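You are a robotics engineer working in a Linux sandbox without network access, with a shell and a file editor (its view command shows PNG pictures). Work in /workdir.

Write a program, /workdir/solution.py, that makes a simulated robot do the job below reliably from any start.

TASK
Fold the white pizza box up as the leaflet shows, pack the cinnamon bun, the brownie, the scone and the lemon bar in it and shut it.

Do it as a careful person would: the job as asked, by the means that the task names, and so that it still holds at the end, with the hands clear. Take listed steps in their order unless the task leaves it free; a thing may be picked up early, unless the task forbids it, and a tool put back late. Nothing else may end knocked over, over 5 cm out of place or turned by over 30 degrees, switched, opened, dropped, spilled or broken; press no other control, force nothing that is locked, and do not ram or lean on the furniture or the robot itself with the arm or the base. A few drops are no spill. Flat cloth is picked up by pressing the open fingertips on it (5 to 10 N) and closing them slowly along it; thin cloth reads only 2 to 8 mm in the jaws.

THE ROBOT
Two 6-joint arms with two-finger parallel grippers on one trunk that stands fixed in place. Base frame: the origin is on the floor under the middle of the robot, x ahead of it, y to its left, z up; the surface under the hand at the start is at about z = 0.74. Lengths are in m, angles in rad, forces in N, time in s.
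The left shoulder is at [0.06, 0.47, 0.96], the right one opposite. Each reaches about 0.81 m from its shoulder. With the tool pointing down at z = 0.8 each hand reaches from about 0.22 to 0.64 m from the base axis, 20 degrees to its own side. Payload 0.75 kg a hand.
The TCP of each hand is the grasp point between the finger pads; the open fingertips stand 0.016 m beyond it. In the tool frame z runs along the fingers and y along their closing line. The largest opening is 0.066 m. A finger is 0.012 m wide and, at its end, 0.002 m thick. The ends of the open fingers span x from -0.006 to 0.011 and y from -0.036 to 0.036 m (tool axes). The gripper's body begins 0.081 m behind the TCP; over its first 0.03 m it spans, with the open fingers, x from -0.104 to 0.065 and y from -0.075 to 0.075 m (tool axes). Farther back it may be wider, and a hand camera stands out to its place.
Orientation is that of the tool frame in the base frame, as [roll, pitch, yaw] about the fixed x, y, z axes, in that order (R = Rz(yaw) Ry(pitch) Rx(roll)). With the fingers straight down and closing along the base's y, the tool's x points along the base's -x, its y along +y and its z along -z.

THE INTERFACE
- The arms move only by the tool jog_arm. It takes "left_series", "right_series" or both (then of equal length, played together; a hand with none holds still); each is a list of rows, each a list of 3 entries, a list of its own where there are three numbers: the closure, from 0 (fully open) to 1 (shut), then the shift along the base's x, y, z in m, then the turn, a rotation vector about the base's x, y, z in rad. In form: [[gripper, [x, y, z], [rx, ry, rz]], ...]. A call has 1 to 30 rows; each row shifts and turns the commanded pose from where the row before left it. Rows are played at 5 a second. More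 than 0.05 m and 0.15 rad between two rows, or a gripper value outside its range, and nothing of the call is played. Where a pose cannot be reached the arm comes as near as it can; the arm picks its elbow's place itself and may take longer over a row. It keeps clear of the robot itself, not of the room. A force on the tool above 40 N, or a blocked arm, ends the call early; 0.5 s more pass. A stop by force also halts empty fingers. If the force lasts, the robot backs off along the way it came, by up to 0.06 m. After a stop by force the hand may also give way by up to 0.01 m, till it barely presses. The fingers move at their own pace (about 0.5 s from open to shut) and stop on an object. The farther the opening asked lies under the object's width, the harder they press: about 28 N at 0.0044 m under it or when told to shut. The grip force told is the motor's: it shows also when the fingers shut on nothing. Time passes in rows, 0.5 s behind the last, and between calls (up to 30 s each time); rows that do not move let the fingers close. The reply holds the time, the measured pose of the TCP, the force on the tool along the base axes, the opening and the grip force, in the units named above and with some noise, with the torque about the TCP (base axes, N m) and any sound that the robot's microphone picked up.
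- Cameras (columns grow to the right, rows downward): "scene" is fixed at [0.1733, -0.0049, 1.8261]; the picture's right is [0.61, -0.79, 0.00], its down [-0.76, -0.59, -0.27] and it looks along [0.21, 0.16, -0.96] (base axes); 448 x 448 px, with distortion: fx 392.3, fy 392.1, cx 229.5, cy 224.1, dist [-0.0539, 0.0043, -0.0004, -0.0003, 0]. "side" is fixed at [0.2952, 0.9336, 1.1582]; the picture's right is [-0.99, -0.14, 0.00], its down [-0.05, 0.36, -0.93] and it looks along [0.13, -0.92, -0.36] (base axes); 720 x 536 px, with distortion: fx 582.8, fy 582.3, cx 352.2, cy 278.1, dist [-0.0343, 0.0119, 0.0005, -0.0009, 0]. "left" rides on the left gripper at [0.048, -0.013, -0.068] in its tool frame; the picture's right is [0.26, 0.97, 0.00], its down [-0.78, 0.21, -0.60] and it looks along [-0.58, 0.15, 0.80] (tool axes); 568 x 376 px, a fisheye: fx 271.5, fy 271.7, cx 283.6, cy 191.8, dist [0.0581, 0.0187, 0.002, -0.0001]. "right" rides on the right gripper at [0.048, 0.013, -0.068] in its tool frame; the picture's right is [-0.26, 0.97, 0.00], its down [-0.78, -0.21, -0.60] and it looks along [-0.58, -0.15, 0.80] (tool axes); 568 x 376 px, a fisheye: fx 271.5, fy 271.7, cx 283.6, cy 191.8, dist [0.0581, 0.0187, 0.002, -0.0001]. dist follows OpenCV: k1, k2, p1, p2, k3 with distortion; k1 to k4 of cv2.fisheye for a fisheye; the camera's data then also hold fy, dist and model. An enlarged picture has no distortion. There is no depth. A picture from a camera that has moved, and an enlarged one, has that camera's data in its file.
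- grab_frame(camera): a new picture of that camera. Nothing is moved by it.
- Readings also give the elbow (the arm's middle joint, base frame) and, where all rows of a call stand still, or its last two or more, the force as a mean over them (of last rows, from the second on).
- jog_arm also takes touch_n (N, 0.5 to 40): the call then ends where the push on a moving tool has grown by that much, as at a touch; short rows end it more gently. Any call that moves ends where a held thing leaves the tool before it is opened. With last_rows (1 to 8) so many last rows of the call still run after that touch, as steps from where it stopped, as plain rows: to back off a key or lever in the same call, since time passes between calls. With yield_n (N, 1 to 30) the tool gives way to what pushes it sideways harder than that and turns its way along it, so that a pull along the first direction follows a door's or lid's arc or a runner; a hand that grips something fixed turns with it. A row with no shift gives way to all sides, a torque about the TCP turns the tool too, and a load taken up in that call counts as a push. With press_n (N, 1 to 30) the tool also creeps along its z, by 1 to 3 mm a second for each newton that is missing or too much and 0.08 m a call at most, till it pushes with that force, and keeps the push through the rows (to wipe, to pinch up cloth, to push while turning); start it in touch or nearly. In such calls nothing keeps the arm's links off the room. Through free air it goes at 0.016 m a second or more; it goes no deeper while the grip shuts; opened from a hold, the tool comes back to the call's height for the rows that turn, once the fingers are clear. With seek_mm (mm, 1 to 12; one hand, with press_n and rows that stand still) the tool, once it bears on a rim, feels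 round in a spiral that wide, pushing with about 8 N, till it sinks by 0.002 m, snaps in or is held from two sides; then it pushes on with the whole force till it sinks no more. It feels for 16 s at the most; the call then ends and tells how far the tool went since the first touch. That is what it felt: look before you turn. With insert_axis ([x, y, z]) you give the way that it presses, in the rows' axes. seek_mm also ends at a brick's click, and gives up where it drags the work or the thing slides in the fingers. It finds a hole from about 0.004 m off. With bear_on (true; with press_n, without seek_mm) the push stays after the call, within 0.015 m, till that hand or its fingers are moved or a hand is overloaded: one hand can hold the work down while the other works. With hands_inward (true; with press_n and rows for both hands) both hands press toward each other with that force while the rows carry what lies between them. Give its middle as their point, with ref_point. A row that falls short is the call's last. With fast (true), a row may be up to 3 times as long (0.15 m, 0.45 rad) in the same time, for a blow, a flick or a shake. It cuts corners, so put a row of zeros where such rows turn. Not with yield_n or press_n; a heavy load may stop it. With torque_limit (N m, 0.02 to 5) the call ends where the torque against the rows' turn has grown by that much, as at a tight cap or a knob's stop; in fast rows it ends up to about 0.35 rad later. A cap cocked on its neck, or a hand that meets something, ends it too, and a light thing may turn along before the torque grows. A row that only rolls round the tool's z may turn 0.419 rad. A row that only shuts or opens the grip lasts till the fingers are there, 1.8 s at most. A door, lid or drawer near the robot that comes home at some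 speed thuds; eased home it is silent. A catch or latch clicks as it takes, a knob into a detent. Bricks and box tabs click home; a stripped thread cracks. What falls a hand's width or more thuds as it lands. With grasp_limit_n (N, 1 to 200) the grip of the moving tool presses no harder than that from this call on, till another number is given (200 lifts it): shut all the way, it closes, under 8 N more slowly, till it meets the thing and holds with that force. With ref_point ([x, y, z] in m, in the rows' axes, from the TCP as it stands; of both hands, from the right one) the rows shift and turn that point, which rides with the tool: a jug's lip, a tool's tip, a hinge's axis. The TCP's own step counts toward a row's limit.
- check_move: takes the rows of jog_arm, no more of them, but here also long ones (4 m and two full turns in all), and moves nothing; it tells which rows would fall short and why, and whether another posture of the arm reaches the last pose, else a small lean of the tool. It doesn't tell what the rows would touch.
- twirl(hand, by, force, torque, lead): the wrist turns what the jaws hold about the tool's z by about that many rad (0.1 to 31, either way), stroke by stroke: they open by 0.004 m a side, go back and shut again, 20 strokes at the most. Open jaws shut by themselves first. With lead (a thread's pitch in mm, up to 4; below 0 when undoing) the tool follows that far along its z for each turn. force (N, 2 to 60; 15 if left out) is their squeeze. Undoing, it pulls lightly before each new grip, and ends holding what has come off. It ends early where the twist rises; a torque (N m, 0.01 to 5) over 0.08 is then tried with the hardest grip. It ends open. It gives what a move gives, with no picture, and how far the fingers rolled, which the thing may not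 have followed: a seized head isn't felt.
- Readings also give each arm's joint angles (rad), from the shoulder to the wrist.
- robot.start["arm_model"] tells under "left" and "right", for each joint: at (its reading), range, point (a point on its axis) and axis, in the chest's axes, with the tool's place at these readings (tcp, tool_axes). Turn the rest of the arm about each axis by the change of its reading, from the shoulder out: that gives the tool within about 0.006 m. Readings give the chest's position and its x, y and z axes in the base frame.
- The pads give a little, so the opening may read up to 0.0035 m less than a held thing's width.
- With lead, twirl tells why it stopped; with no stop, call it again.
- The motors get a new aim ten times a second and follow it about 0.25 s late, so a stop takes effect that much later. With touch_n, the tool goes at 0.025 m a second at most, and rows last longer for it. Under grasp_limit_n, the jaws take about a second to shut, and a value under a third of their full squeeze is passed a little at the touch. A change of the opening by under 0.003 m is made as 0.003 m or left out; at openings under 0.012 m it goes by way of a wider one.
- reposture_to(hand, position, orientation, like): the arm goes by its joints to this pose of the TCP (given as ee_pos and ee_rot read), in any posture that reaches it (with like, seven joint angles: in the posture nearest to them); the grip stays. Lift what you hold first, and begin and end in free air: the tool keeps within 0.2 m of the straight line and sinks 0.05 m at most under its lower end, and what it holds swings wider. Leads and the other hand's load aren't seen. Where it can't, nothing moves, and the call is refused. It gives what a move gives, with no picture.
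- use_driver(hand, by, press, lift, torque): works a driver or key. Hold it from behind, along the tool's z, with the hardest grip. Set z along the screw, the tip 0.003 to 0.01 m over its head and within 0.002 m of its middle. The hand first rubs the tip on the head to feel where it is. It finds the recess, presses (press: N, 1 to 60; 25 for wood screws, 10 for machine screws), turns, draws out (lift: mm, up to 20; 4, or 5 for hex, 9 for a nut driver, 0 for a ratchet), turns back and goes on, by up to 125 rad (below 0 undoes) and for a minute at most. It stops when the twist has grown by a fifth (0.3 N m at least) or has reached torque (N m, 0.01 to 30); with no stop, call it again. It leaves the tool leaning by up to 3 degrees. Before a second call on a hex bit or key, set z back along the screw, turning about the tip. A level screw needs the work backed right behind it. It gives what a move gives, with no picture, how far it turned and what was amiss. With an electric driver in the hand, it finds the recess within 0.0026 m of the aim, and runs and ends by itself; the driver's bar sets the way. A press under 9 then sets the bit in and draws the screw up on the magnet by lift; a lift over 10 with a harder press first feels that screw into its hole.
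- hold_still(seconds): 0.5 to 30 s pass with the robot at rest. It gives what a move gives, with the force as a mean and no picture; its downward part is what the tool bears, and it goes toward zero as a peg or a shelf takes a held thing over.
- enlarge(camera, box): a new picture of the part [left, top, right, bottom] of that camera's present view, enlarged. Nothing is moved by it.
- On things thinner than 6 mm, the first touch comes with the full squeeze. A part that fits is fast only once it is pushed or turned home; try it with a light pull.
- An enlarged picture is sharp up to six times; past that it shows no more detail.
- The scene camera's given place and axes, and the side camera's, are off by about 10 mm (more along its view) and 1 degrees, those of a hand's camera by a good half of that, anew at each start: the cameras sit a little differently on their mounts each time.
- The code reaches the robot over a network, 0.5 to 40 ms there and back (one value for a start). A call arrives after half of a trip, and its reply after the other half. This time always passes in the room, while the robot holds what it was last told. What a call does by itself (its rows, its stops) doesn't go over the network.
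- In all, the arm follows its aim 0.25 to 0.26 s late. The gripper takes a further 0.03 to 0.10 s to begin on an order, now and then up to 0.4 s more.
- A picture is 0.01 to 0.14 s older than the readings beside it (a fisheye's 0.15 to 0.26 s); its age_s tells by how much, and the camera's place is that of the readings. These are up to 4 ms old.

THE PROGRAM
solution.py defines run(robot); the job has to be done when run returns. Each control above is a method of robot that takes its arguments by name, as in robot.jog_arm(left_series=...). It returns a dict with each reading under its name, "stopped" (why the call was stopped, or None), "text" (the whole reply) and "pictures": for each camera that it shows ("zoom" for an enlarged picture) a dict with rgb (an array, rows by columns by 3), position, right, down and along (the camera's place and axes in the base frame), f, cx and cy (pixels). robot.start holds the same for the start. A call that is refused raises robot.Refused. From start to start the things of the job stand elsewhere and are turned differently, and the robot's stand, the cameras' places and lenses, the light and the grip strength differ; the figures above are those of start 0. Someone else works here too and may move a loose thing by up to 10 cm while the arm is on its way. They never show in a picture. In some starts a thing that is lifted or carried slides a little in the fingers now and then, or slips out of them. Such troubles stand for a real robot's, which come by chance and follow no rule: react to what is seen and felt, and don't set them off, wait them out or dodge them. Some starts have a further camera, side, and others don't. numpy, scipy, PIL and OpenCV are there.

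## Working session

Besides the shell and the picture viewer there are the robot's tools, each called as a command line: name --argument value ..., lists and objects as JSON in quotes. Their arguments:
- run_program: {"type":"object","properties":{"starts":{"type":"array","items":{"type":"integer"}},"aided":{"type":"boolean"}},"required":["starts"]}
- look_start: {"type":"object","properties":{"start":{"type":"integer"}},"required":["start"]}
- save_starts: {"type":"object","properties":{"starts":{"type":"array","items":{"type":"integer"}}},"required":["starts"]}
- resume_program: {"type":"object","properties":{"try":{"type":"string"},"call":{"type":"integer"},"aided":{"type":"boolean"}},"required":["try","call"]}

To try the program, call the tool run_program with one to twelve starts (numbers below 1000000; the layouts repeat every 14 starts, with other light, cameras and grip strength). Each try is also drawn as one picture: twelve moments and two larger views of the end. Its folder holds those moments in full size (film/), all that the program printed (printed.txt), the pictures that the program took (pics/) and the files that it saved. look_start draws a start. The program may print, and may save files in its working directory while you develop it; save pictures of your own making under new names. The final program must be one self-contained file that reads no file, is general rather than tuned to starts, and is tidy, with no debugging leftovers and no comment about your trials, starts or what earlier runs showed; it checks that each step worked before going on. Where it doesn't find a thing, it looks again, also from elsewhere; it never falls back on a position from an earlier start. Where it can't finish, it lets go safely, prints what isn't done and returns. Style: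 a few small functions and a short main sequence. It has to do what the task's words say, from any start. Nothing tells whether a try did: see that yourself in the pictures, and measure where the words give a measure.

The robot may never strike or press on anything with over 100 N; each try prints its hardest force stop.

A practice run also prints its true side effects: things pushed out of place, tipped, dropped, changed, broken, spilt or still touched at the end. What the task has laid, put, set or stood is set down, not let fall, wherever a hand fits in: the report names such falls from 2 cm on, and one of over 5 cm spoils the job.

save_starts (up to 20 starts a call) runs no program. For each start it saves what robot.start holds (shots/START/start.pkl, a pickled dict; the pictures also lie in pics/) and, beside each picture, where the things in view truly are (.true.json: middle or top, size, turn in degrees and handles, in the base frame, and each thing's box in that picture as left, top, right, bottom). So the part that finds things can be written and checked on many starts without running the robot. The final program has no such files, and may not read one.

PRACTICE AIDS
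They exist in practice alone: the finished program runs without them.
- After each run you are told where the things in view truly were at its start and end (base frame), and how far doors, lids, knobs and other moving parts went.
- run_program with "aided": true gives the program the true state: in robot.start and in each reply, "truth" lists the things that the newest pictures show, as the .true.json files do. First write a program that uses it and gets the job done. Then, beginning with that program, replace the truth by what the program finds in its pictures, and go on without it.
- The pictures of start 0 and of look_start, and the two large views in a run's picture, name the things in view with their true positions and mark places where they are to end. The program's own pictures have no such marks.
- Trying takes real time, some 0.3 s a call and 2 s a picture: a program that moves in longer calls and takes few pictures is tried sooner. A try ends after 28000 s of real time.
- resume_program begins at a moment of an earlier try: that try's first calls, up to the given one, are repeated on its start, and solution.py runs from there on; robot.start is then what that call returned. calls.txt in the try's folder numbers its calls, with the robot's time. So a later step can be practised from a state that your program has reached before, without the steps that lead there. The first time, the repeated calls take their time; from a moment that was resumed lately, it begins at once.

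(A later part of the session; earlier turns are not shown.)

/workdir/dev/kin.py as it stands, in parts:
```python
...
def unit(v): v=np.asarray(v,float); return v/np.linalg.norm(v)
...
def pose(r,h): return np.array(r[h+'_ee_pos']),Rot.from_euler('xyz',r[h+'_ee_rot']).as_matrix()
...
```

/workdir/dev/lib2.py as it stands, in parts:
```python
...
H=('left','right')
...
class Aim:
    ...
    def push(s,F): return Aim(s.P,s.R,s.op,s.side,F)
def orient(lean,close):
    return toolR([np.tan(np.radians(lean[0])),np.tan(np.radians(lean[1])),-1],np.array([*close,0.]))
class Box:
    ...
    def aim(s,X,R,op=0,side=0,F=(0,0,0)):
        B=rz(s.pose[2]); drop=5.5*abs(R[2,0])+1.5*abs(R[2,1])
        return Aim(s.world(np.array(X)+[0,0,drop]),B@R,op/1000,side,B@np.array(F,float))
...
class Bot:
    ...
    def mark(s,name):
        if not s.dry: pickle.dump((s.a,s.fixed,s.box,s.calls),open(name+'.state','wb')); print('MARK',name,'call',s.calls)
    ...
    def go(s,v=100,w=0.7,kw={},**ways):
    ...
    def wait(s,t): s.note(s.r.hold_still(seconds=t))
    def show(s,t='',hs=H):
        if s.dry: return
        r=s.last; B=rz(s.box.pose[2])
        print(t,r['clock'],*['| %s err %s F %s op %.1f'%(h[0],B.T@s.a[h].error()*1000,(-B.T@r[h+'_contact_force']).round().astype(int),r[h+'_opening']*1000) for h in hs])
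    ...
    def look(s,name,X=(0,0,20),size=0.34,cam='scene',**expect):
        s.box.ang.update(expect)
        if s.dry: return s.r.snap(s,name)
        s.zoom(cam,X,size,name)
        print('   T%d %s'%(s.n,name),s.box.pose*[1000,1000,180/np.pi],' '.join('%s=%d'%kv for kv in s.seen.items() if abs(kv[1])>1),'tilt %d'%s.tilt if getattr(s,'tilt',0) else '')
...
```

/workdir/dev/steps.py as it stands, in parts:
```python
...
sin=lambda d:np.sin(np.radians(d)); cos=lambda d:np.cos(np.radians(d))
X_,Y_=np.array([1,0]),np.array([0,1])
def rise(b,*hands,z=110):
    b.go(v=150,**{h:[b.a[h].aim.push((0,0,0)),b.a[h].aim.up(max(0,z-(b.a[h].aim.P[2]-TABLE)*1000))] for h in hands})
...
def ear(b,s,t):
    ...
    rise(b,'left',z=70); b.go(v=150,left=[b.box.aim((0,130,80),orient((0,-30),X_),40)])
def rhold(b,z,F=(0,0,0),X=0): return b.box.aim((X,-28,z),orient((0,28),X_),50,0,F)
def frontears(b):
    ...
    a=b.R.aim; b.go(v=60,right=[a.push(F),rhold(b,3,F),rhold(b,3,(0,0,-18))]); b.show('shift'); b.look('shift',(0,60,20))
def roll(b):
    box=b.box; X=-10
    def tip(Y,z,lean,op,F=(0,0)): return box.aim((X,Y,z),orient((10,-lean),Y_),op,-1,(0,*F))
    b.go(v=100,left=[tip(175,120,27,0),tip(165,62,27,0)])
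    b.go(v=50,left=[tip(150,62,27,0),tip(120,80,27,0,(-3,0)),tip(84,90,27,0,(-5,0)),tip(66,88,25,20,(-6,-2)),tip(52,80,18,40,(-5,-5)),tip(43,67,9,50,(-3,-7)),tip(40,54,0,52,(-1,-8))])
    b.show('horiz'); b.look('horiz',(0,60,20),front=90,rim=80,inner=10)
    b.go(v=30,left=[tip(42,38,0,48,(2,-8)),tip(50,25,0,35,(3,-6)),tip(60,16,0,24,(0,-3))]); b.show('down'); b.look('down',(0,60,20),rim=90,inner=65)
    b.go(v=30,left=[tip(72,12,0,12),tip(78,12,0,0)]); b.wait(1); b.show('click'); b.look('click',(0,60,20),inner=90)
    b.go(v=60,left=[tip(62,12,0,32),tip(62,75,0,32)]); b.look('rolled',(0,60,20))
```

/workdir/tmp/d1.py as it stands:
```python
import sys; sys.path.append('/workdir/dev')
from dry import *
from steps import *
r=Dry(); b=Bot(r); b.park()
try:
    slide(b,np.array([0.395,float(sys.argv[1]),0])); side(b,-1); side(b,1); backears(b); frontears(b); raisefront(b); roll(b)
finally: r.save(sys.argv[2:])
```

View /workdir/tmp/m.png

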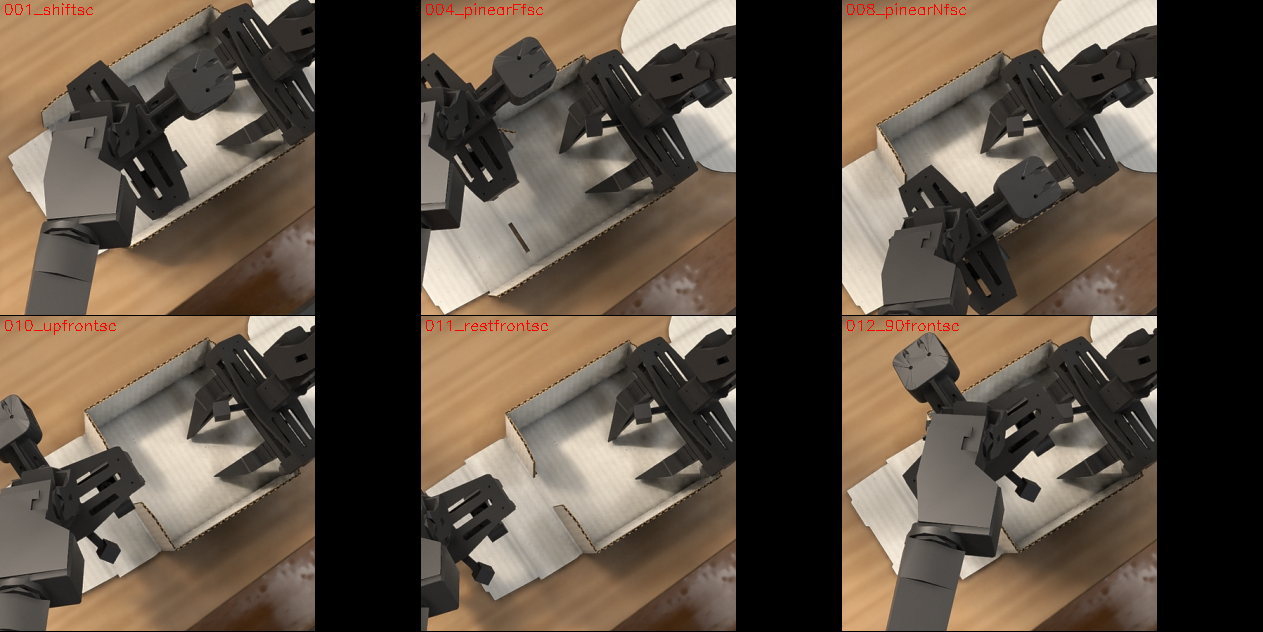

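```bash
cd /workdir; python3 - <<'E'
s=open('dev/steps.py').read()
a=s.index("def rhold"); e=s.index("def roll(b)")
s=s[:a]+'''def rhold(b,z,F=(0,0,0),X=0): return b.box.aim((X,-16,z),orient((0,24),X_),46,0,F)
def seat(b):
    rise(b,'right',z=15); b.go(v=100,right=[rhold(b,12),rhold(b,3,(0,0,-18))])
def frontears(b):
    b.go(v=150,right=[rhold(b,70),rhold(b,10)]); shift(b,(0,80))
    for s in (1,-1): ear(b,s,1); b.mark('ear%d'%s)
def raisefront(b):
    box=b.box; R=orient((0,-8),Y_)
    def tip(Y,z,op=66,F=(0,0)): return box.aim((0,Y,z),R,op,1,(0,*F))
    def arc(t,r,N,T,op=66): return tip(81.6+r*cos(t)+1.5*sin(t),r*sin(t),op,(-N*cos(t)-T*sin(t),T*cos(t)-N*sin(t)))
    b.go(v=150,left=[tip(194,70),tip(194,10)]); b.go(v=70,left=[tip(193,0,66,(0,-5))])
    b.go(v=30,left=[tip(187,0,66,(-10,-6))],right=[rhold(b,3,(0,4,-18))]); b.show('in')
    b.go(v=25,left=[arc(0,105,10,0)]+[arc(t,105,10,2) for t in (5,12,20)]); b.show('up'); b.look('upfront',(0,60,20),front=28)
    b.go(v=60,left=[tip(190,38),tip(197,30),tip(197,3)],right=[rhold(b,3,(0,0,-18))]); b.look('restfront',(0,60,20),front=11)
    if not b.dry and b.box.ang['front']<2: return
    R=orient((0,-22),Y_)
    b.go(v=50,left=[tip(195,2,55),tip(180,3,55,(-3,0))]+[arc(t,r,0,3,55) for t,r in ((15,94),(30,94),(45,92),(60,88),(75,80),(92,70))]); b.wait(3); b.show('90'); b.look('90front',(0,60,20),front=90)
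    b.go(v=80,left=[arc(t,r,0,0,55) for t,r in ((70,85),(50,100),(42,125))]+[tip(200,130,20)]); b.look('51front',(0,60,20),front=51)
def shift(b,d):
    b.go(right=[rhold(b,3,(0,0,-10))]); b.box.pose[:2]+=np.array(d)/1000; F=np.r_[7*unit(d),-10]
    a=b.R.aim; b.go(v=60,right=[a.push(F),rhold(b,3,F),rhold(b,3,(0,0,-10))]); b.show('shift'); b.look('shift',(0,60,20)); seat(b)
'''+s[e:]
open('dev/steps.py','w').write(s)
E
python3 tmp/d1.py -0.155 2>&1 | tail -8
cat > solution.py <<'E'
import sys; sys.path.append('/workdir/dev')
from steps import *
def run(robot):
    b=Bot(robot,'/workdir/runs/025_start1/ear-1.state')
    seat(b); b.look('seat'); raisefront(b); b.mark('front')
E
```

```text
upfront  124s  | l el1.37 p0.62 r-0.7..1.0 r el1.71 p0.54 r1.8..1.8 | l: r:0:f+/floor,0:f-/floor
restfront 126s  | l el1.38 p0.91 r-0.7..-0.7 r el1.71 p0.54 r1.8..1.8 | l:0:f-/front,0:f-/rim,7:f-/inner r:0:f+/floor,0:f-/floor
90front  133s 19:f-/fish | l el1.15 p0.69 r-0.7..-0.3 r el1.71 p0.54 r1.8..1.8 | l:0:f+/inner r:0:f+/floor,0:f-/floor
51front  135s 29:f-/fish | l el1.20 p0.88 r-0.7..-0.4 r el1.71 p0.54 r1.8..1.8 | l: r:0:f+/floor,0:f-/floor
horiz    140s 11:f-/fish | l el0.94 p0.50 r-1.0..-0.2 r el1.71 p0.54 r1.8..1.8 | l:0:f-/inner r:0:f+/floor,0:f-/floor
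down     142s 1:rail/fish | l el0.94 p1.15 r-1.0..-1.0 r el1.71 p0.54 r1.8..1.8 | l:0:f-/inner,1:f+/front,4:f+/earNf,6:f+/rim r:0:f+/floor,0:f-/floor
click    143s 2:rail/fish | l el1.02 p1.12 r-1.0..-1.0 r el1.71 p0.54 r1.8..1.8 | l:0:f+/earNf,0:f+/front,0:f+/rim,0:f-/inner,0:f-/rim,2:f+/inner,2:f-/earNf,2:f-/front r:0:f+/floor,0:f-/floor
rolled   145s 2:rail/fish | l el1.01 p1.12 r-1.0..-1.0 r el1.71 p0.54 r1.8..1.8 | l: r:0:f+/floor,0:f-/floor
```

resume_program --try "025_start1" --call 92 --aided true

```text
start 1: the program ran to its end; ended at 168 s after 10 calls; force stops 0; side effects: bun box is still touched; picture: runs/026_start1/film.png
truly, at the start (base frame, m): white pizza box middle [0.39, 0.006, 0.741], turned 180.0 degrees; cinnamon bun middle [0.442, 0.301, 0.762], turned 17.0 degrees; white pizza box inside top [0.39, 0.004, 0.743], turned 180.0 degrees; brownie middle [0.356, 0.277, 0.761], turned 23.0 degrees; scone middle [0.328, 0.365, 0.763], turned 37.0 degrees; lemon bar middle [0.414, 0.39, 0.76], turned 102.0 degrees; white pizza box right side middle [0.287, 0.006, 0.741], turned to -0.0 degrees (shut 90.0, open 0.0); white pizza box right back ear middle [0.287, -0.101, 0.741], turned to 0.0 degrees (shut 90.0, open 0.0); white pizza box right front ear middle [0.288, 0.114, 0.741], turned to -0.0 degrees (shut 90.0, open 0.0); white pizza box back wall middle [0.389, -0.101, 0.741], turned to -0.0 degrees (shut 90.0, open 0.0); white pizza box front wall middle [0.39, 0.113, 0.741], turned to -0.0 degrees (shut 90.0, open 0.0); white pizza box wall top middle [0.39, 0.142, 0.741], turned to -0.0 degrees (shut 90.0, open 0.0); white pizza box right lid wing middle [0.298, -0.206, 0.741], turned to 0.0 degrees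 (shut 90.0, open 0.0); white pizza box left side middle [0.492, 0.006, 0.741], turned to -0.0 degrees (shut 90.0, open 0.0); white pizza box inner wall middle [0.39, 0.171, 0.741], turned to 0.0 degrees (shut 90.0, open 0.0); white pizza box lid middle [0.389, -0.203, 0.741], turned to 0.0 degrees (shut 90.0, open 0.0)
truly, at the end (base frame, m): white pizza box middle [0.409, -0.09, 0.741], turned 176.0 degrees; cinnamon bun middle [0.442, 0.301, 0.762], turned 17.0 degrees; white pizza box inside top [0.409, -0.092, 0.743], turned 176.0 degrees; brownie middle [0.356, 0.277, 0.761], turned 23.0 degrees; scone middle [0.328, 0.365, 0.763], turned 37.0 degrees; lemon bar middle [0.414, 0.39, 0.76], turned 102.0 degrees; white pizza box inner wall middle [0.42, 0.074, 0.742], turned to -0.4 degrees (shut 90.0, open 0.0); white pizza box wall top middle [0.419, 0.046, 0.742], turned to -0.4 degrees (shut 90.0, open 0.0); white pizza box front wall middle [0.417, 0.017, 0.742], turned to 0.6 degrees (shut 90.0, open 0.0); white pizza box right side middle [0.327, -0.085, 0.767], turned to 77.3 degrees (shut 90.0, open 0.0); white pizza box right back ear middle [0.348, -0.174, 0.772], turned to 70.9 degrees (shut 90.0, open 0.0); white pizza box back wall middle [0.402, -0.197, 0.742], turned to 0.0 degrees (shut 90.0, open 0.0); white pizza box left back ear middle [0.459, -0.18, 0.773], turned to 74.5 degrees (shut 90.0, open 0.0); white pizza box left side middle [0.492, -0.096, 0.766], turned to 76.8 degrees (shut 90.0, open 0.0); white pizza box left front ear middle [0.469, -0.014, 0.773], turned to 85.9 degrees (shut 90.0, open 0.0); white pizza box right front ear middle [0.361, -0.007, 0.773], turned to 86.1 degrees (shut 90.0, open 0.0)
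truly, parts that move: white pizza box right side turns from 90 (shut) to 0 (open) degrees: -0 at the start, -0 to 86.5 on the way, 77.3 at the end; white pizza box right back ear turns from 90 (shut) to 0 (open) degrees: 0 at the start, 0 to 86.2 on the way, 70.9 at the end; white pizza box right front ear turns from 90 (shut) to 0 (open) degrees: -0 at the start, -1 to 149.5 on the way, 86.1 at the end; white pizza box back wall turns from 90 (shut) to 0 (open) degrees: -0 at the start, -0 to -0 on the way, 0 at the end; white pizza box front wall turns from 90 (shut) to 0 (open) degrees: -0 at the start, -0 to 10.3 on the way, 0.6 at the end; white pizza box wall top turns from 90 (shut) to 0 (open) degrees: -0 at the start, -0.4 to 11.7 on the way, -0.4 at the end; white pizza box right lid wing turns from 90 (shut) to 0 (open) degrees: 0 at the start, 0 to 0 on the way, 0 at the end; white pizza box left side turns from 90 (shut) to 0 (open) degrees: -0 at the start, -0 to 84 on the way, 76.8 at the end
   T1 seat [405.7 -86.5  -3.9] earNf=86 earNb=70 sideN=77 earFb=74 sideF=76 earFf=86 
in 163.6 | l err [-0.4  3.3 -0. ] F [ 11 -20 -11] op 66.0 | r err [-3.6 -0.7 -0.1] F [  5  10 -14] op 45.2
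up 166.2 | l err [ 1.1 -4.9  2.2] F [-2 -7  1] op 66.0 | r err [-1.8 -0.8  0.4] F [  3   9 -12] op 45.8
   T2 upfront [409.3 -90.3  -3.9] inner=10 rim=11 front=10 sideN=77 earNb=70 earFb=74 earFf=85 earNf=86 sideF=76 
   T3 restfront [409.4 -90.3  -3.9] sideN=77 earNb=70 earFb=74 sideF=76 earFf=85 earNf=86 
MARK front call 102
```

```bash
cd /workdir; python3 - <<'E'
s=open('dev/steps.py').read()
s=s.replace("[arc(t,105,10,2) for t in (5,12,20)]","[arc(t,r,N,2) for t,r,N in ((5,105,10),(12,104,9),(20,103,8),(28,103,8),(36,103,8))]")
s=s.replace("tip(190,38),tip(197,30),tip(197,3)","tip(178,62),tip(197,45),tip(197,3)")
s=s.replace("def roll(b):\n    box=b.box; X=-10","def roll(b):\n    box=b.box; X=-10; b.go(right=[box.aim((0,-16,3),orient((0,32),X_),40,0,(0,0,-18))])")
open('dev/steps.py','w').write(s)
E
python3 tmp/d1.py -0.155 2>&1 | tail -8

```

```text
upfront  125s  | l el1.29 p0.62 r-0.7..1.0 r el1.71 p0.54 r1.8..1.8 | l: r:0:f+/floor,0:f-/floor
restfront 127s  | l el1.32 p0.91 r-0.7..-0.7 r el1.71 p0.54 r1.8..1.8 | l:0:f-/front,0:f-/rim,7:f-/inner r:0:f+/floor,0:f-/floor
90front  135s 19:f-/fish | l el1.15 p0.69 r-0.7..-0.3 r el1.71 p0.54 r1.8..1.8 | l:0:f+/inner r:0:f+/floor,0:f-/floor
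51front  137s 29:f-/fish | l el1.20 p0.88 r-0.7..-0.4 r el1.71 p0.54 r1.8..1.8 | l: r:0:f+/floor,0:f-/floor
horiz    142s 22:f-/fish | l el0.94 p0.50 r-1.0..-0.2 r el1.79 p0.51 r1.4..1.4 | l:0:f-/inner r:0:f+/floor,0:f-/floor,5:f+/earFb,5:f-/earNb
down     143s 7:rail/fish | l el0.94 p1.15 r-1.0..-1.0 r el1.79 p0.51 r1.4..1.4 | l:0:f-/inner,1:f+/front,4:f+/earNf,6:f+/rim r:0:f+/floor,0:f-/floor,5:f+/earFb,5:f-/earNb
click    145s 8:rail/fish | l el1.02 p1.12 r-1.0..-1.0 r el1.79 p0.51 r1.4..1.4 | l:0:f+/earNf,0:f+/front,0:f+/rim,0:f-/inner,0:f-/rim,2:f+/inner,2:f-/earNf,2:f-/front r:0:f+/floor,0:f-/floor,5:f+/earFb,5:f-/earNb
rolled   147s 10:rail/fish | l el1.01 p1.12 r-1.0..-1.0 r el1.79 p0.51 r1.4..1.4 | l: r:0:f+/floor,0:f-/floor,5:f+/earFb,5:f-/earNb
```

resume_program --try "025_start1" --call 92 --aided true

```text
start 1: the program ran to its end; ended at 170 s after 10 calls; force stops 0; side effects: bun box is still touched; picture: runs/027_start1/film.png
truly, at the start (base frame, m): white pizza box middle [0.39, 0.006, 0.741], turned 180.0 degrees; cinnamon bun middle [0.442, 0.301, 0.762], turned 17.0 degrees; white pizza box inside top [0.39, 0.004, 0.743], turned 180.0 degrees; brownie middle [0.356, 0.277, 0.761], turned 23.0 degrees; scone middle [0.328, 0.365, 0.763], turned 37.0 degrees; lemon bar middle [0.414, 0.39, 0.76], turned 102.0 degrees; white pizza box right side middle [0.287, 0.006, 0.741], turned to -0.0 degrees (shut 90.0, open 0.0); white pizza box right back ear middle [0.287, -0.101, 0.741], turned to 0.0 degrees (shut 90.0, open 0.0); white pizza box right front ear middle [0.288, 0.114, 0.741], turned to -0.0 degrees (shut 90.0, open 0.0); white pizza box back wall middle [0.389, -0.101, 0.741], turned to -0.0 degrees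 (shut 90.0, open 0.0); white pizza box front wall middle [0.39, 0.113, 0.741], turned to -0.0 degrees (shut 90.0, open 0.0); white pizza box wall top middle [0.39, 0.142, 0.741], turned to -0.0 degrees (shut 90.0, open 0.0); white pizza box right lid wing middle [0.298, -0.206, 0.741], turned to 0.0 degrees (shut 90.0, open 0.0); white pizza box left side middle [0.492, 0.006, 0.741], turned to -0.0 degrees (shut 90.0, open 0.0); white pizza box inner wall middle [0.39, 0.171, 0.741], turned to 0.0 degrees (shut 90.0, open 0.0); white pizza box lid middle [0.389, -0.203, 0.741], turned to 0.0 degrees (shut 90.0, open 0.0)
truly, at the end (base frame, m): white pizza box middle [0.409, -0.088, 0.741], turned 176.0 degrees; cinnamon bun middle [0.442, 0.301, 0.762], turned 17.0 degrees; white pizza box inside top [0.409, -0.089, 0.743], turned 176.0 degrees; brownie middle [0.356, 0.277, 0.761], turned 23.0 degrees; scone middle [0.328, 0.365, 0.763], turned 37.0 degrees; lemon bar middle [0.414, 0.39, 0.76], turned 102.0 degrees; white pizza box inner wall middle [0.421, 0.077, 0.742], turned to -1.6 degrees (shut 90.0, open 0.0); white pizza box wall top middle [0.419, 0.048, 0.742], turned to 2.5 degrees (shut 90.0, open 0.0); white pizza box front wall middle [0.417, 0.02, 0.742], turned to 0.0 degrees (shut 90.0, open 0.0); white pizza box right back ear middle [0.348, -0.171, 0.772], turned to 70.9 degrees (shut 90.0, open 0.0); white pizza box right side middle [0.328, -0.082, 0.767], turned to 77.3 degrees (shut 90.0, open 0.0); white pizza box back wall middle [0.402, -0.195, 0.741], turned to 0.0 degrees (shut 90.0, open 0.0); white pizza box left back ear middle [0.459, -0.177, 0.773], turned to 74.5 degrees (shut 90.0, open 0.0); white pizza box left side middle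 [0.492, -0.093, 0.766], turned to 76.8 degrees (shut 90.0, open 0.0); white pizza box left front ear middle [0.469, -0.011, 0.773], turned to 85.9 degrees (shut 90.0, open 0.0); white pizza box right front ear middle [0.361, -0.004, 0.773], turned to 86.2 degrees (shut 90.0, open 0.0)
truly, parts that move: white pizza box right side turns from 90 (shut) to 0 (open) degrees: -0 at the start, -0 to 77.3 on the way, 77.3 at the end; white pizza box right back ear turns from 90 (shut) to 0 (open) degrees: 0 at the start, 0 to 70.9 on the way, 70.9 at the end; white pizza box right front ear turns from 90 (shut) to 0 (open) degrees: -0 at the start, -0 to 86.3 on the way, 86.2 at the end; white pizza box back wall turns from 90 (shut) to 0 (open) degrees: -0 at the start, -0 to -0 on the way, 0 at the end; white pizza box front wall turns from 90 (shut) to 0 (open) degrees: -0 at the start, -0 to -0 on the way, 0 at the end; white pizza box wall top turns from 90 (shut) to 0 (open) degrees: -0 at the start, -0 to 2.5 on the way, 2.5 at the end; white pizza box right lid wing turns from 90 (shut) to 0 (open) degrees: 0 at the start, 0 to 0 on the way, 0 at the end; white pizza box left side turns from 90 (shut) to 0 (open) degrees: -0 at the start, -0 to 76.8 on the way, 76.8 at the end
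   T1 seat [405.7 -86.4  -3.9] earNf=86 earNb=70 sideN=77 earFb=74 sideF=76 earFf=86 
in 163.8 | l err [0.1 2.9 0.5] F [  7 -16 -10] op 66.0 | r err [-3.  -0.1  0.6] F [  4   9 -13] op 45.5
up 167.6 | l err [-13.9 -19.   -0.4] F [ 6 -6 -1] op 65.8 | r err [-2.4 -0.   0.3] F [  3   7 -11] op 45.8
   T2 upfront [409.3 -87.8  -4. ] earNf=86 earNb=70 sideN=77 rim=2 earFb=74 sideF=76 earFf=85 inner=-1 
   T3 restfront [409.5 -87.5  -3.9] inner=-1 rim=2 earNb=70 sideN=77 earFb=74 sideF=76 earFf=85 earNf=86 
MARK front call 102
```

```bash
cd /workdir; python3 - <<'E'
s=open('dev/steps.py').read()
a=s.index("def raisefront"); e=s.index("def shift(b")
s=s[:a]+'''def tilt(b,t):
    box=b.box; hold,lift=H[::t]; n='front' if t>0 else 'back'
    press=lambda z,F=0:box.aim((0,t*112,z),orient((0,-32 if t>0 else 22),X_),50,0,(0,0,F))
    def wall(a,op,z=24,F=0):
        X=-76.6-z*cos(box.ang['sideN'])
        return box.aim((X,t*(81.6-116*cos(a)+z*sin(a)),116*sin(a)+z*cos(a)),orient((6,t*(22-a/3)),X_),op,0,(0,0,F))
    b.go(v=150,**{hold:[press(80),press(10),press(3,-14)],lift:[wall(0,40,75),wall(0,40)]})
    b.go(**{lift:[wall(0,0)]*2},kw=dict(grasp_limit_n=12)); b.show('grip')
    b.go(v=60,**{lift:[wall(a,0,F=2) for a in (8,16,24,34)]}); b.wait(2); b.show('tilt'); b.look('tilt'+n,(0,0,40),**{n:34})
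    b.go(v=60,**{lift:[wall(a,0) for a in (24,15)]}); rise(b,hold,z=80)
    b.go(v=60,**{lift:[wall(8,0),wall(1,0),wall(1,30),wall(0,30,75)]}); b.look('rest'+n,**{n:14})
def raisefront(b):
    box=b.box; R=orient((0,-25),Y_)
    def tip(Y,z,op=55,F=(0,0)): return box.aim((0,Y,z),R,op,1,(0,*F))
    def arc(t,r,N,T,op=55): return tip(81.6+r*cos(t)+1.5*sin(t),r*sin(t),op,(-N*cos(t)-T*sin(t),T*cos(t)-N*sin(t)))
    b.go(v=150,right=[rhold(b,75),rhold(b,10),rhold(b,3,(0,0,-18))],left=[tip(205,80),tip(205,10),tip(200,3)])
    b.go(v=50,left=[tip(176,4,55,(-2,0))]+[arc(t,r,0,3,55) for t,r in ((15,92),(30,92),(45,90),(60,86),(75,78),(92,68))]); b.wait(3); b.show('90'); b.look('90front',(0,60,20),front=90)
    b.go(v=80,left=[arc(t,r,0,0,55) for t,r in ((70,85),(50,100),(42,125))]+[tip(200,130,20)]); b.look('51front',(0,60,20),front=51)
'''+s[e:]
open('dev/steps.py','w').write(s)
s=open('tmp/d1.py').read()
s=s.replace("raisefront(b);","rise(b,'right',z=75); tilt(b,1); raisefront(b);")
open('tmp/d1.py','w').write(s)
E
python3 tmp/d1.py -0.155 tiltfront 90front 2>&1 | tail -8
cat > solution.py <<'E'
import sys; sys.path.append('/workdir/dev')
from steps import *
def run(robot):
    b=Bot(robot,'/workdir/runs/025_start1/ear-1.state')
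    rise(b,'right',z=75); tilt(b,1); b.mark('tilt'); raisefront(b); b.mark('front')
E
```

```text
tiltfront 126s 29:rail/platform | l el1.56 p0.62 r1.2..1.5 r el1.70 p0.30 r1.8..2.6 | l:0:f+/front,0:f+/inner,0:f+/rim,0:f-/front,0:f-/inner,0:f-/rim,5:fish/inner r:
restfront 130s  | l el1.56 p0.63 r1.3..1.5 r el1.83 p0.31 r2.0..2.5 | l: r:
90front  141s 21:f-/fish | l el1.21 p0.66 r-0.6..1.2 r el1.70 p0.44 r1.8..2.1 | l:0:f+/inner r:0:f+/floor,0:f-/floor
51front  144s  | l el1.26 p0.84 r-0.6..-0.3 r el1.71 p0.54 r1.8..1.8 | l: r:0:f+/floor,0:f-/floor
horiz    148s 22:f-/fish | l el0.94 p0.50 r-1.0..-0.2 r el1.79 p0.51 r1.4..1.4 | l:0:f-/inner r:0:f+/floor,0:f-/floor,5:f+/earFb,5:f-/earNb
down     150s 7:rail/fish | l el0.94 p1.15 r-1.0..-1.0 r el1.79 p0.51 r1.4..1.4 | l:0:f-/inner,1:f+/front,4:f+/earNf,6:f+/rim r:0:f+/floor,0:f-/floor,5:f+/earFb,5:f-/earNb
click    152s 10:rail/fish | l el1.02 p1.12 r-1.0..-1.0 r el1.79 p0.51 r1.4..1.4 | l:0:f+/earNf,0:f+/front,0:f+/rim,0:f-/inner,0:f-/rim,2:f+/inner,2:f-/earNf,2:f-/front r:0:f+/floor,0:f-/floor,5:f+/earFb,5:f-/earNb
rolled   153s 10:rail/fish | l el1.01 p1.12 r-1.0..-1.0 r el1.79 p0.51 r1.4..1.4 | l: r:0:f+/floor,0:f-/floor,5:f+/earFb,5:f-/earNb
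```

resume_program --try "025_start1" --call 92 --aided true

```text
start 1: the program ran to its end; ended at 190 s after 16 calls; force stops 0; side effects: bun box is still touched; picture: runs/028_start1/film.png
truly, at the start (base frame, m): white pizza box middle [0.39, 0.006, 0.741], turned 180.0 degrees; cinnamon bun middle [0.442, 0.301, 0.762], turned 17.0 degrees; white pizza box inside top [0.39, 0.004, 0.743], turned 180.0 degrees; brownie middle [0.356, 0.277, 0.761], turned 23.0 degrees; scone middle [0.328, 0.365, 0.763], turned 37.0 degrees; lemon bar middle [0.414, 0.39, 0.76], turned 102.0 degrees; white pizza box right side middle [0.287, 0.006, 0.741], turned to -0.0 degrees (shut 90.0, open 0.0); white pizza box right back ear middle [0.287, -0.101, 0.741], turned to 0.0 degrees (shut 90.0, open 0.0); white pizza box right front ear middle [0.288, 0.114, 0.741], turned to -0.0 degrees (shut 90.0, open 0.0); white pizza box back wall middle [0.389, -0.101, 0.741], turned to -0.0 degrees (shut 90.0, open 0.0); white pizza box front wall middle [0.39, 0.113, 0.741], turned to -0.0 degrees (shut 90.0, open 0.0); white pizza box wall top middle [0.39, 0.142, 0.741], turned to -0.0 degrees (shut 90.0, open 0.0); white pizza box right lid wing middle [0.298, -0.206, 0.741], turned to 0.0 degrees (shut 90.0, open 0.0); white pizza box left side middle [0.492, 0.006, 0.741], turned to -0.0 degrees (shut 90.0, open 0.0); white pizza box inner wall middle [0.39, 0.171, 0.741], turned to 0.0 degrees (shut 90.0, open 0.0); white pizza box lid middle [0.389, -0.203, 0.741], turned to 0.0 degrees (shut 90.0, open 0.0)
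truly, at the end (base frame, m): white pizza box middle [0.408, -0.078, 0.741], turned 174.0 degrees; cinnamon bun middle [0.442, 0.301, 0.762], turned 17.0 degrees; white pizza box inside top [0.408, -0.08, 0.743], turned 174.0 degrees; brownie middle [0.356, 0.277, 0.761], turned 23.0 degrees; scone middle [0.328, 0.365, 0.763], turned 37.0 degrees; lemon bar middle [0.414, 0.39, 0.76], turned 102.0 degrees; white pizza box right back ear middle [0.344, -0.159, 0.772], turned to 70.9 degrees (shut 90.0, open 0.0); white pizza box back wall middle [0.397, -0.185, 0.741], turned to 0.0 degrees (shut 90.0, open 0.0); white pizza box left back ear middle [0.454, -0.169, 0.773], turned to 74.5 degrees (shut 90.0, open 0.0); white pizza box right side middle [0.327, -0.07, 0.767], turned to 78.9 degrees (shut 90.0, open 0.0); white pizza box left side middle [0.49, -0.087, 0.766], turned to 76.5 degrees (shut 90.0, open 0.0); white pizza box inner wall middle [0.422, 0.056, 0.805], turned to 1.4 degrees (shut 90.0, open 0.0); white pizza box right front ear middle [0.364, 0.007, 0.772], turned to 86.3 degrees (shut 90.0, open 0.0); white pizza box left front ear middle [0.47, -0.004, 0.773], turned to 86.0 degrees (shut 90.0, open 0.0); white pizza box front wall middle [0.418, 0.02, 0.761], turned to 48.7 degrees (shut 90.0, open 0.0); white pizza box wall top middle [0.42, 0.039, 0.783], turned to 1.4 degrees (shut 90.0, open 0.0)
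truly, parts that move: white pizza box right side turns from 90 (shut) to 0 (open) degrees: -0 at the start, -0 to 87.9 on the way, 78.9 at the end; white pizza box right back ear turns from 90 (shut) to 0 (open) degrees: 0 at the start, 0 to 71 on the way, 70.9 at the end; white pizza box right front ear turns from 90 (shut) to 0 (open) degrees: -0 at the start, -0 to 93.6 on the way, 86.3 at the end; white pizza box back wall turns from 90 (shut) to 0 (open) degrees: -0 at the start, -2.2 to -0 on the way, 0 at the end; white pizza box front wall turns from 90 (shut) to 0 (open) degrees: -0 at the start, -0 to 91.1 on the way, 48.7 at the end; white pizza box wall top turns from 90 (shut) to 0 (open) degrees: -0 at the start, -0 to 5.5 on the way, 1.4 at the end; white pizza box right lid wing turns from 90 (shut) to 0 (open) degrees: 0 at the start, 0 to 0 on the way, 0 at the end; white pizza box left side turns from 90 (shut) to 0 (open) degrees: -0 at the start, -0 to 76.8 on the way, 76.5 at the end
grip 163.3 | l err [-0.1  4.6 -0.7] F [  6  -5 -23] op 49.7 | r err [3.  2.5 0.7] F [ 2  4 -1] op 2.3
tilt 168.1 | l err [-0.3  4.2 -0.3] F [  7  -7 -25] op 49.7 | r err [ 3.5 -0.9 -1.7] F [0 6 2] op 2.6
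   T1 tiltfront [406.9 -71.8  -3.7] rim=2 front=28 sideN=85 earNb=70 earNf=85 earFf=85 back=-2 sideF=76 earFb=74 tilt 30
   T2 restfront [407.8 -78.3  -6.1] sideN=79 earNb=70 rim=1 earNf=85 earFf=85 front=11 sideF=76 earFb=74 
MARK tilt call 102
90 187.0 | l err [-1.2 -3.4  5.1] F [ 7 -7 -2] op 55.9 | r err [-1.8 -3.1 -0.2] F [  3   5 -28] op 46.3
   T3 90front [408.  -78.1  -6. ] inner=4 rim=5 front=91 earNb=70 earFb=74 sideN=78 earFf=92 earNf=93 sideF=76 
   T4 51front [407.9 -78.1  -6. ] earNb=70 earFb=74 sideN=78 sideF=76 inner=1 earNf=86 earFf=86 front=48 rim=1 
MARK front call 108
```

```bash
cd /workdir; cat > solution.py <<'E'
import sys; sys.path.append('/workdir/dev')
from steps import *
def run(robot):
    b=Bot(robot,'/workdir/runs/028_start1/front.state')
    roll(b); b.mark('rolled')
E
```

```text
(no output)
```

resume_program --try "028_start1" --call 108 --aided true

```text
start 1: the program ran to its end; ended at 203 s after 11 calls; force stops 0; side effects: bun box is still touched; bun box inner is still touched; picture: runs/029_start1/film.png
truly, at the start (base frame, m): white pizza box middle [0.39, 0.006, 0.741], turned 180.0 degrees; cinnamon bun middle [0.442, 0.301, 0.762], turned 17.0 degrees; white pizza box inside top [0.39, 0.004, 0.743], turned 180.0 degrees; brownie middle [0.356, 0.277, 0.761], turned 23.0 degrees; scone middle [0.328, 0.365, 0.763], turned 37.0 degrees; lemon bar middle [0.414, 0.39, 0.76], turned 102.0 degrees; white pizza box right side middle [0.287, 0.006, 0.741], turned to -0.0 degrees (shut 90.0, open 0.0); white pizza box right back ear middle [0.287, -0.101, 0.741], turned to 0.0 degrees (shut 90.0, open 0.0); white pizza box right front ear middle [0.288, 0.114, 0.741], turned to -0.0 degrees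 (shut 90.0, open 0.0); white pizza box back wall middle [0.389, -0.101, 0.741], turned to -0.0 degrees (shut 90.0, open 0.0); white pizza box front wall middle [0.39, 0.113, 0.741], turned to -0.0 degrees (shut 90.0, open 0.0); white pizza box wall top middle [0.39, 0.142, 0.741], turned to -0.0 degrees (shut 90.0, open 0.0); white pizza box right lid wing middle [0.298, -0.206, 0.741], turned to 0.0 degrees (shut 90.0, open 0.0); white pizza box left side middle [0.492, 0.006, 0.741], turned to -0.0 degrees (shut 90.0, open 0.0); white pizza box inner wall middle [0.39, 0.171, 0.741], turned to 0.0 degrees (shut 90.0, open 0.0); white pizza box lid middle [0.389, -0.203, 0.741], turned to 0.0 degrees (shut 90.0, open 0.0)
truly, at the end (base frame, m): white pizza box middle [0.41, -0.082, 0.741], turned 174.0 degrees; cinnamon bun middle [0.442, 0.301, 0.762], turned 17.0 degrees; white pizza box inside top [0.41, -0.084, 0.743], turned 174.0 degrees; brownie middle [0.356, 0.277, 0.761], turned 23.0 degrees; scone middle [0.328, 0.365, 0.763], turned 37.0 degrees; lemon bar middle [0.414, 0.39, 0.76], turned 102.0 degrees; white pizza box inner wall middle [0.418, -0.009, 0.808], turned to 39.7 degrees (shut 90.0, open 0.0); white pizza box wall top middle [0.421, 0.015, 0.793], turned to 41.8 degrees (shut 90.0, open 0.0); white pizza box front wall middle [0.42, 0.008, 0.766], turned to 70.6 degrees (shut 90.0, open 0.0); white pizza box right front ear middle [0.367, 0.004, 0.772], turned to 86.0 degrees (shut 90.0, open 0.0); white pizza box back wall middle [0.398, -0.188, 0.742], turned to 0.1 degrees (shut 90.0, open 0.0); white pizza box right back ear middle [0.346, -0.163, 0.772], turned to 70.9 degrees (shut 90.0, open 0.0); white pizza box left back ear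 middle [0.455, -0.173, 0.772], turned to 74.5 degrees (shut 90.0, open 0.0); white pizza box right side middle [0.329, -0.073, 0.767], turned to 79.3 degrees (shut 90.0, open 0.0); white pizza box left front ear middle [0.472, -0.008, 0.773], turned to 86.0 degrees (shut 90.0, open 0.0); white pizza box left side middle [0.492, -0.091, 0.767], turned to 77.4 degrees (shut 90.0, open 0.0)
truly, parts that move: white pizza box right side turns from 90 (shut) to 0 (open) degrees: -0 at the start, -0 to 87.9 on the way, 79.3 at the end; white pizza box right back ear turns from 90 (shut) to 0 (open) degrees: 0 at the start, 0 to 71 on the way, 70.9 at the end; white pizza box right front ear turns from 90 (shut) to 0 (open) degrees: -0 at the start, -0 to 114.8 on the way, 86 at the end; white pizza box back wall turns from 90 (shut) to 0 (open) degrees: -0 at the start, -2.2 to 0.2 on the way, 0.1 at the end; white pizza box front wall turns from 90 (shut) to 0 (open) degrees: -0 at the start, -0 to 93.2 on the way, 70.6 at the end; white pizza box wall top turns from 90 (shut) to 0 (open) degrees: -0 at the start, -0 to 56.6 on the way, 41.8 at the end; white pizza box right lid wing turns from 90 (shut) to 0 (open) degrees: 0 at the start, 0 to 0 on the way, 0 at the end; white pizza box left side turns from 90 (shut) to 0 (open) degrees: -0 at the start, -0 to 82.7 on the way, 77.4 at the end
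horiz 196.5 | l err [-6.4 -7.1  3.5] F [  8  -7 -12] op 50.2 | r err [-0.7 -2.2  0.9] F [ -1  -3 -13] op 40.6
   T1 horiz [407.9 -78.1  -5.9] inner=50 rim=37 front=93 earNf=109 earNb=70 earFb=74 earFf=110 sideN=80 sideF=80 
down 198.6 | l err [ -3.  -11.6  40.5] F [  9  -7 -30] op 29.9 | r err [-0.1 -3.   0.4] F [ -1  -1 -15] op 40.3
   T2 down [408.4 -78.7  -6.1] inner=51 rim=39 front=93 earNf=109 earNb=70 earFb=74 earFf=110 sideN=81 sideF=81 
click 201.3 | l err [  3.6 -13.9  44.8] F [  6  -5 -27] op 0.0 | r err [ 1.1 -4.3  0.4] F [ -3  -1 -13] op 39.8
   T3 click [410.2 -81.7  -6.5] rim=56 inner=29 front=92 earNf=114 earNb=70 earFf=116 earFb=74 sideN=82 sideF=82 
   T4 rolled [410.  -81.8  -6.4] inner=39 rim=41 front=70 earNf=86 earNb=70 earFb=74 sideN=79 earFf=86 sideF=77 
MARK rolled call 119
```

```bash
cd /workdir; python3 - <<'E'
s=open('dev/steps.py').read()
a=s.index("def roll(b)")
s=s[:a]+'''def roll(b):
    box=b.box; X=-8; b.go(right=[box.aim((0,-16,3),orient((0,32),X_),40,0,(0,0,-18))])
    def tip(Y,z,lean,op,F=(0,0)): return box.aim((X,Y,z),orient((8,-lean),Y_),op,-1,(0,*F))
    b.go(v=100,left=[tip(175,120,27,50),tip(165,62,27,50)])
    b.go(v=50,left=[tip(150,62,27,50),tip(120,80,27,50,(-1,0)),tip(84,90,27,50,(-2,0)),tip(66,86,25,50,(-2,-2)),tip(52,78,24,50,(-1,-4)),tip(43,66,22,52,(0,-5))])
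    b.show('horiz'); b.look('horiz',(0,60,20),front=90,rim=40,inner=40)
    b.go(v=30,left=[tip(52,60,22,44,(1,-6))]); b.show('drag'); b.look('drag',(0,60,20))
    b.go(v=30,left=[tip(53,47,15,39,(0,-6))]); b.show('down'); b.look('down',(0,60,20),rim=55,inner=55)
    b.go(v=30,left=[tip(56,34,8,32,(0,-5)),tip(64,22,3,22,(0,-3))]); b.show('down'); b.look('down',(0,60,20),rim=80,inner=80)
    b.go(v=30,left=[tip(73,16,0,10),tip(78,16,0,0)],kw=dict(grasp_limit_n=200)); b.wait(1); b.show('click'); b.look('click',(0,60,20),inner=90,rim=90)
    b.go(v=60,left=[tip(62,16,0,32),tip(62,75,5,32),tip(150,100,25,32)]); b.look('rolled',(0,60,20))
'''
open('dev/steps.py','w').write(s)
E
python3 tmp/d1.py -0.155 horiz click 2>&1 | tail -6; cat solution.py
```

```text
horiz    148s  | l el1.37 p0.52 r-0.7..-0.1 r el1.79 p0.51 r1.4..1.4 | l:1:f-/inner r:0:f+/floor,0:f-/floor,5:f+/earFb,5:f-/earNb
drag     148s  | l el1.38 p0.72 r-0.7..-0.7 r el1.79 p0.51 r1.4..1.4 | l:0:f-/inner r:0:f+/floor,0:f-/floor,5:f+/earFb,5:f-/earNb
down     149s  | l el1.28 p0.78 r-0.8..-0.8 r el1.79 p0.51 r1.4..1.4 | l:0:f-/inner,8:f+/front r:0:f+/floor,0:f-/floor,5:f+/earFb,5:f-/earNb
down     150s 18:rail/fish | l el1.05 p0.92 r-1.0..-0.9 r el1.79 p0.51 r1.4..1.4 | l:0:f-/inner,3:f+/front,8:f+/earNf r:0:f+/floor,0:f-/floor,5:f+/earFb,5:f-/earNb
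click    151s 11:rail/fish | l el1.00 p1.17 r-1.0..-1.0 r el1.79 p0.51 r1.4..1.4 | l:0:f+/earNf,0:f+/front,0:f+/rim,0:f-/inner,0:f-/rim,2:f+/inner,2:f-/front,3:f-/earNf r:0:f+/floor,0:f-/floor,5:f+/earFb,5:f-/earNb
rolled   154s 11:rail/fish | l el1.00 p0.65 r-1.0..-0.4 r el1.79 p0.51 r1.4..1.4 | l: r:0:f+/floor,0:f-/floor,5:f+/earFb,5:f-/earNb
import sys; sys.path.append('/workdir/dev')
from steps import *
def run(robot):
    b=Bot(robot,'/workdir/runs/028_start1/front.state')
    roll(b); b.mark('rolled')
```

resume_program --try "028_start1" --call 108 --aided true

```text
start 1: the program ran to its end; ended at 205 s after 15 calls; force stops 0; side effects: bun box is still touched; picture: runs/030_start1/film.png
truly, at the start (base frame, m): white pizza box middle [0.39, 0.006, 0.741], turned 180.0 degrees; cinnamon bun middle [0.442, 0.301, 0.762], turned 17.0 degrees; white pizza box inside top [0.39, 0.004, 0.743], turned 180.0 degrees; brownie middle [0.356, 0.277, 0.761], turned 23.0 degrees; scone middle [0.328, 0.365, 0.763], turned 37.0 degrees; lemon bar middle [0.414, 0.39, 0.76], turned 102.0 degrees; white pizza box right side middle [0.287, 0.006, 0.741], turned to -0.0 degrees (shut 90.0, open 0.0); white pizza box right back ear middle [0.287, -0.101, 0.741], turned to 0.0 degrees (shut 90.0, open 0.0); white pizza box right front ear middle [0.288, 0.114, 0.741], turned to -0.0 degrees (shut 90.0, open 0.0); white pizza box back wall middle [0.389, -0.101, 0.741], turned to -0.0 degrees (shut 90.0, open 0.0); white pizza box front wall middle [0.39, 0.113, 0.741], turned to -0.0 degrees (shut 90.0, open 0.0); white pizza box wall top middle [0.39, 0.142, 0.741], turned to -0.0 degrees (shut 90.0, open 0.0); white pizza box right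 lid wing middle [0.298, -0.206, 0.741], turned to 0.0 degrees (shut 90.0, open 0.0); white pizza box left side middle [0.492, 0.006, 0.741], turned to -0.0 degrees (shut 90.0, open 0.0); white pizza box inner wall middle [0.39, 0.171, 0.741], turned to 0.0 degrees (shut 90.0, open 0.0); white pizza box lid middle [0.389, -0.203, 0.741], turned to 0.0 degrees (shut 90.0, open 0.0)
truly, at the end (base frame, m): white pizza box middle [0.41, -0.081, 0.741], turned 173.0 degrees; cinnamon bun middle [0.442, 0.301, 0.762], turned 17.0 degrees; white pizza box inside top [0.41, -0.083, 0.743], turned 173.0 degrees; brownie middle [0.356, 0.277, 0.761], turned 23.0 degrees; scone middle [0.328, 0.365, 0.763], turned 37.0 degrees; lemon bar middle [0.414, 0.39, 0.76], turned 102.0 degrees; white pizza box inner wall middle [0.423, 0.026, 0.814], turned to 8.9 degrees (shut 90.0, open 0.0); white pizza box back wall middle [0.398, -0.188, 0.742], turned to 0.1 degrees (shut 90.0, open 0.0); white pizza box right back ear middle [0.346, -0.162, 0.772], turned to 70.9 degrees (shut 90.0, open 0.0); white pizza box left back ear middle [0.455, -0.173, 0.772], turned to 74.5 degrees (shut 90.0, open 0.0); white pizza box right side middle [0.33, -0.072, 0.767], turned to 79.3 degrees (shut 90.0, open 0.0); white pizza box wall top middle [0.423, 0.03, 0.786], turned to 39.3 degrees (shut 90.0, open 0.0); white pizza box left side middle [0.492, -0.091, 0.767], turned to 77.3 degrees (shut 90.0, open 0.0); white pizza box front wall middle [0.422, 0.015, 0.762], turned to 52.5 degrees (shut 90.0, open 0.0); white pizza box right front ear middle [0.367, 0.004, 0.772], turned to 86.3 degrees (shut 90.0, open 0.0); white pizza box left front ear middle [0.473, -0.008, 0.773], turned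 to 86.0 degrees (shut 90.0, open 0.0)
truly, parts that move: white pizza box right side turns from 90 (shut) to 0 (open) degrees: -0 at the start, -0 to 84 on the way, 79.3 at the end; white pizza box right back ear turns from 90 (shut) to 0 (open) degrees: 0 at the start, 0 to 70.9 on the way, 70.9 at the end; white pizza box right front ear turns from 90 (shut) to 0 (open) degrees: -0 at the start, -0 to 127.4 on the way, 86.3 at the end; white pizza box back wall turns from 90 (shut) to 0 (open) degrees: -0 at the start, -0 to 0.1 on the way, 0.1 at the end; white pizza box front wall turns from 90 (shut) to 0 (open) degrees: -0 at the start, -0 to 94.7 on the way, 52.5 at the end; white pizza box wall top turns from 90 (shut) to 0 (open) degrees: -0 at the start, -0 to 73.9 on the way, 39.3 at the end; white pizza box right lid wing turns from 90 (shut) to 0 (open) degrees: 0 at the start, 0 to 0 on the way, 0 at the end; white pizza box left side turns from 90 (shut) to 0 (open) degrees: -0 at the start, -0 to 84.2 on the way, 77.3 at the end
horiz 196.1 | l err [ 2.2  4.3 -1.6] F [ 6 -6 -7] op 52.5 | r err [-1.2 -2.2  1. ] F [ -1  -1 -14] op 40.6
   T1 horiz [408.2 -78.2  -6. ] rim=53 inner=12 front=94 earNf=117 earFf=114 earNb=70 earFb=74 sideN=78 sideF=77 
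drag 197.0 | l err [ 2.2 -2.7  2. ] F [-6  7 -7] op 45.0 | r err [-1.2 -2.2  1. ] F [ -2  -2 -14] op 40.6
   T2 drag [408. -78.  -6.] rim=59 inner=12 front=92 earNf=114 earFf=113 earNb=70 earFb=74 sideN=78 sideF=78 
down 198.0 | l err [ 2.1 -6.1 10.9] F [  5  -6 -15] op 39.5 | r err [-0.7 -2.2  0.9] F [ -2  -2 -14] op 40.6
   T3 down [408.  -78.1  -5.9] rim=66 inner=13 front=93 earNf=118 earFf=118 earNb=70 earFb=74 sideN=82 sideF=82 
down 199.3 | l err [  3.4 -12.4  34.8] F [ 14 -14 -27] op 24.7 | r err [ 0.1 -2.8  0.9] F [ -2  -3 -13] op 40.3
   T4 down [408.2 -78.3  -6.1] rim=63 inner=20 front=93 earNf=120 earFf=119 earNb=70 earFb=74 sideN=83 sideF=83 
click 201.7 | l err [  5.5 -15.4  39.5] F [ 12 -11 -25] op 0.0 | r err [ 0.1 -2.8  0.9] F [ -1  -2 -13] op 40.3
   T5 click [408.5 -78.9  -6.1] rim=73 inner=9 front=92 earNf=127 earFf=126 earNb=70 earFb=74 sideN=84 sideF=84 
   T6 rolled [410.3 -81.4  -6.7] inner=8 earNb=70 earFb=74 sideN=79 rim=39 sideF=77 front=52 earNf=86 earFf=86 
MARK rolled call 123
```

```bash
cd /workdir; python3 - <<'E'
s=open('dev/steps.py').read()
a=s.index("def roll(b)")
s=s[:a]+'''def roll(b):
    box=b.box; X=-8; b.go(right=[box.aim((0,-16,3),orient((0,32),X_),40,0,(0,0,-18))])
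    def tip(Y,z,lean,op,F=(0,0)): return box.aim((X,Y,z),orient((8,-lean),Y_),op,-1,(0,*F))
    b.go(v=100,left=[tip(175,120,27,50),tip(165,62,27,50)])
    b.go(v=50,left=[tip(150,62,27,50),tip(120,80,27,50,(-1,0)),tip(84,92,27,50,(-2,0)),tip(62,88,25,55,(-2,-2)),tip(46,78,24,58,(-1,-4)),tip(36,66,22,60,(0,-5))])
    b.show('horiz'); b.look('horiz',(0,60,20),front=90,rim=60,inner=20)
    b.go(v=30,left=[tip(54,62,22,46,(2,-6))]); b.show('drag'); b.look('drag',(0,60,20))
    b.go(v=30,left=[tip(56,45,15,40,(2,-7))]); b.show('down'); b.look('down',(0,60,20),rim=80,inner=30)
    b.go(v=30,left=[tip(59,32,8,32,(2,-6))]); b.show('down'); b.look('down',(0,60,20))
    b.go(v=30,left=[tip(66,20,3,22,(1,-3))]); b.show('down'); b.look('down',(0,60,20),rim=90,inner=70)
    b.go(v=30,left=[tip(73,16,0,10),tip(78,16,0,0)],kw=dict(grasp_limit_n=200)); b.wait(1); b.show('click'); b.look('click',(0,60,20),inner=90,rim=90)
    b.go(v=60,left=[tip(62,16,0,32),tip(62,75,5,32),tip(150,100,25,32)]); b.look('rolled',(0,60,20))
'''
open('dev/steps.py','w').write(s)
E
python3 tmp/d1.py -0.155 2>&1 | tail -7 | cut -c1-120
```

```text
horiz    148s  | l el1.35 p0.52 r-0.7..-0.1 r el1.79 p0.51 r1.4..1.4 | l:2:f-/inner r:0:f+/floor,0:f-/floor,5:f+/earFb,5
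drag     149s  | l el1.38 p0.71 r-0.7..-0.7 r el1.79 p0.51 r1.4..1.4 | l:1:f-/inner r:0:f+/floor,0:f-/floor,5:f+/earFb,5
down     149s  | l el1.30 p0.75 r-0.8..-0.7 r el1.79 p0.51 r1.4..1.4 | l:0:f-/inner r:0:f+/floor,0:f-/floor,5:f+/earFb,5
down     150s  | l el1.16 p0.91 r-0.9..-0.9 r el1.79 p0.51 r1.4..1.4 | l:0:f-/inner,8:f+/front r:0:f+/floor,0:f-/floor,5
down     150s 19:rail/fish | l el1.07 p1.04 r-1.0..-1.0 r el1.79 p0.51 r1.4..1.4 | l:0:f-/inner,5:f+/front r:0:f+/floor,
click    151s 11:rail/fish | l el1.00 p1.17 r-1.0..-1.0 r el1.79 p0.51 r1.4..1.4 | l:0:f+/earNf,0:f+/front,0:f+/rim,0:f-
rolled   154s 11:rail/fish | l el1.00 p0.65 r-1.0..-0.4 r el1.79 p0.51 r1.4..1.4 | l: r:0:f+/floor,0:f-/floor,5:f+/earFb
```

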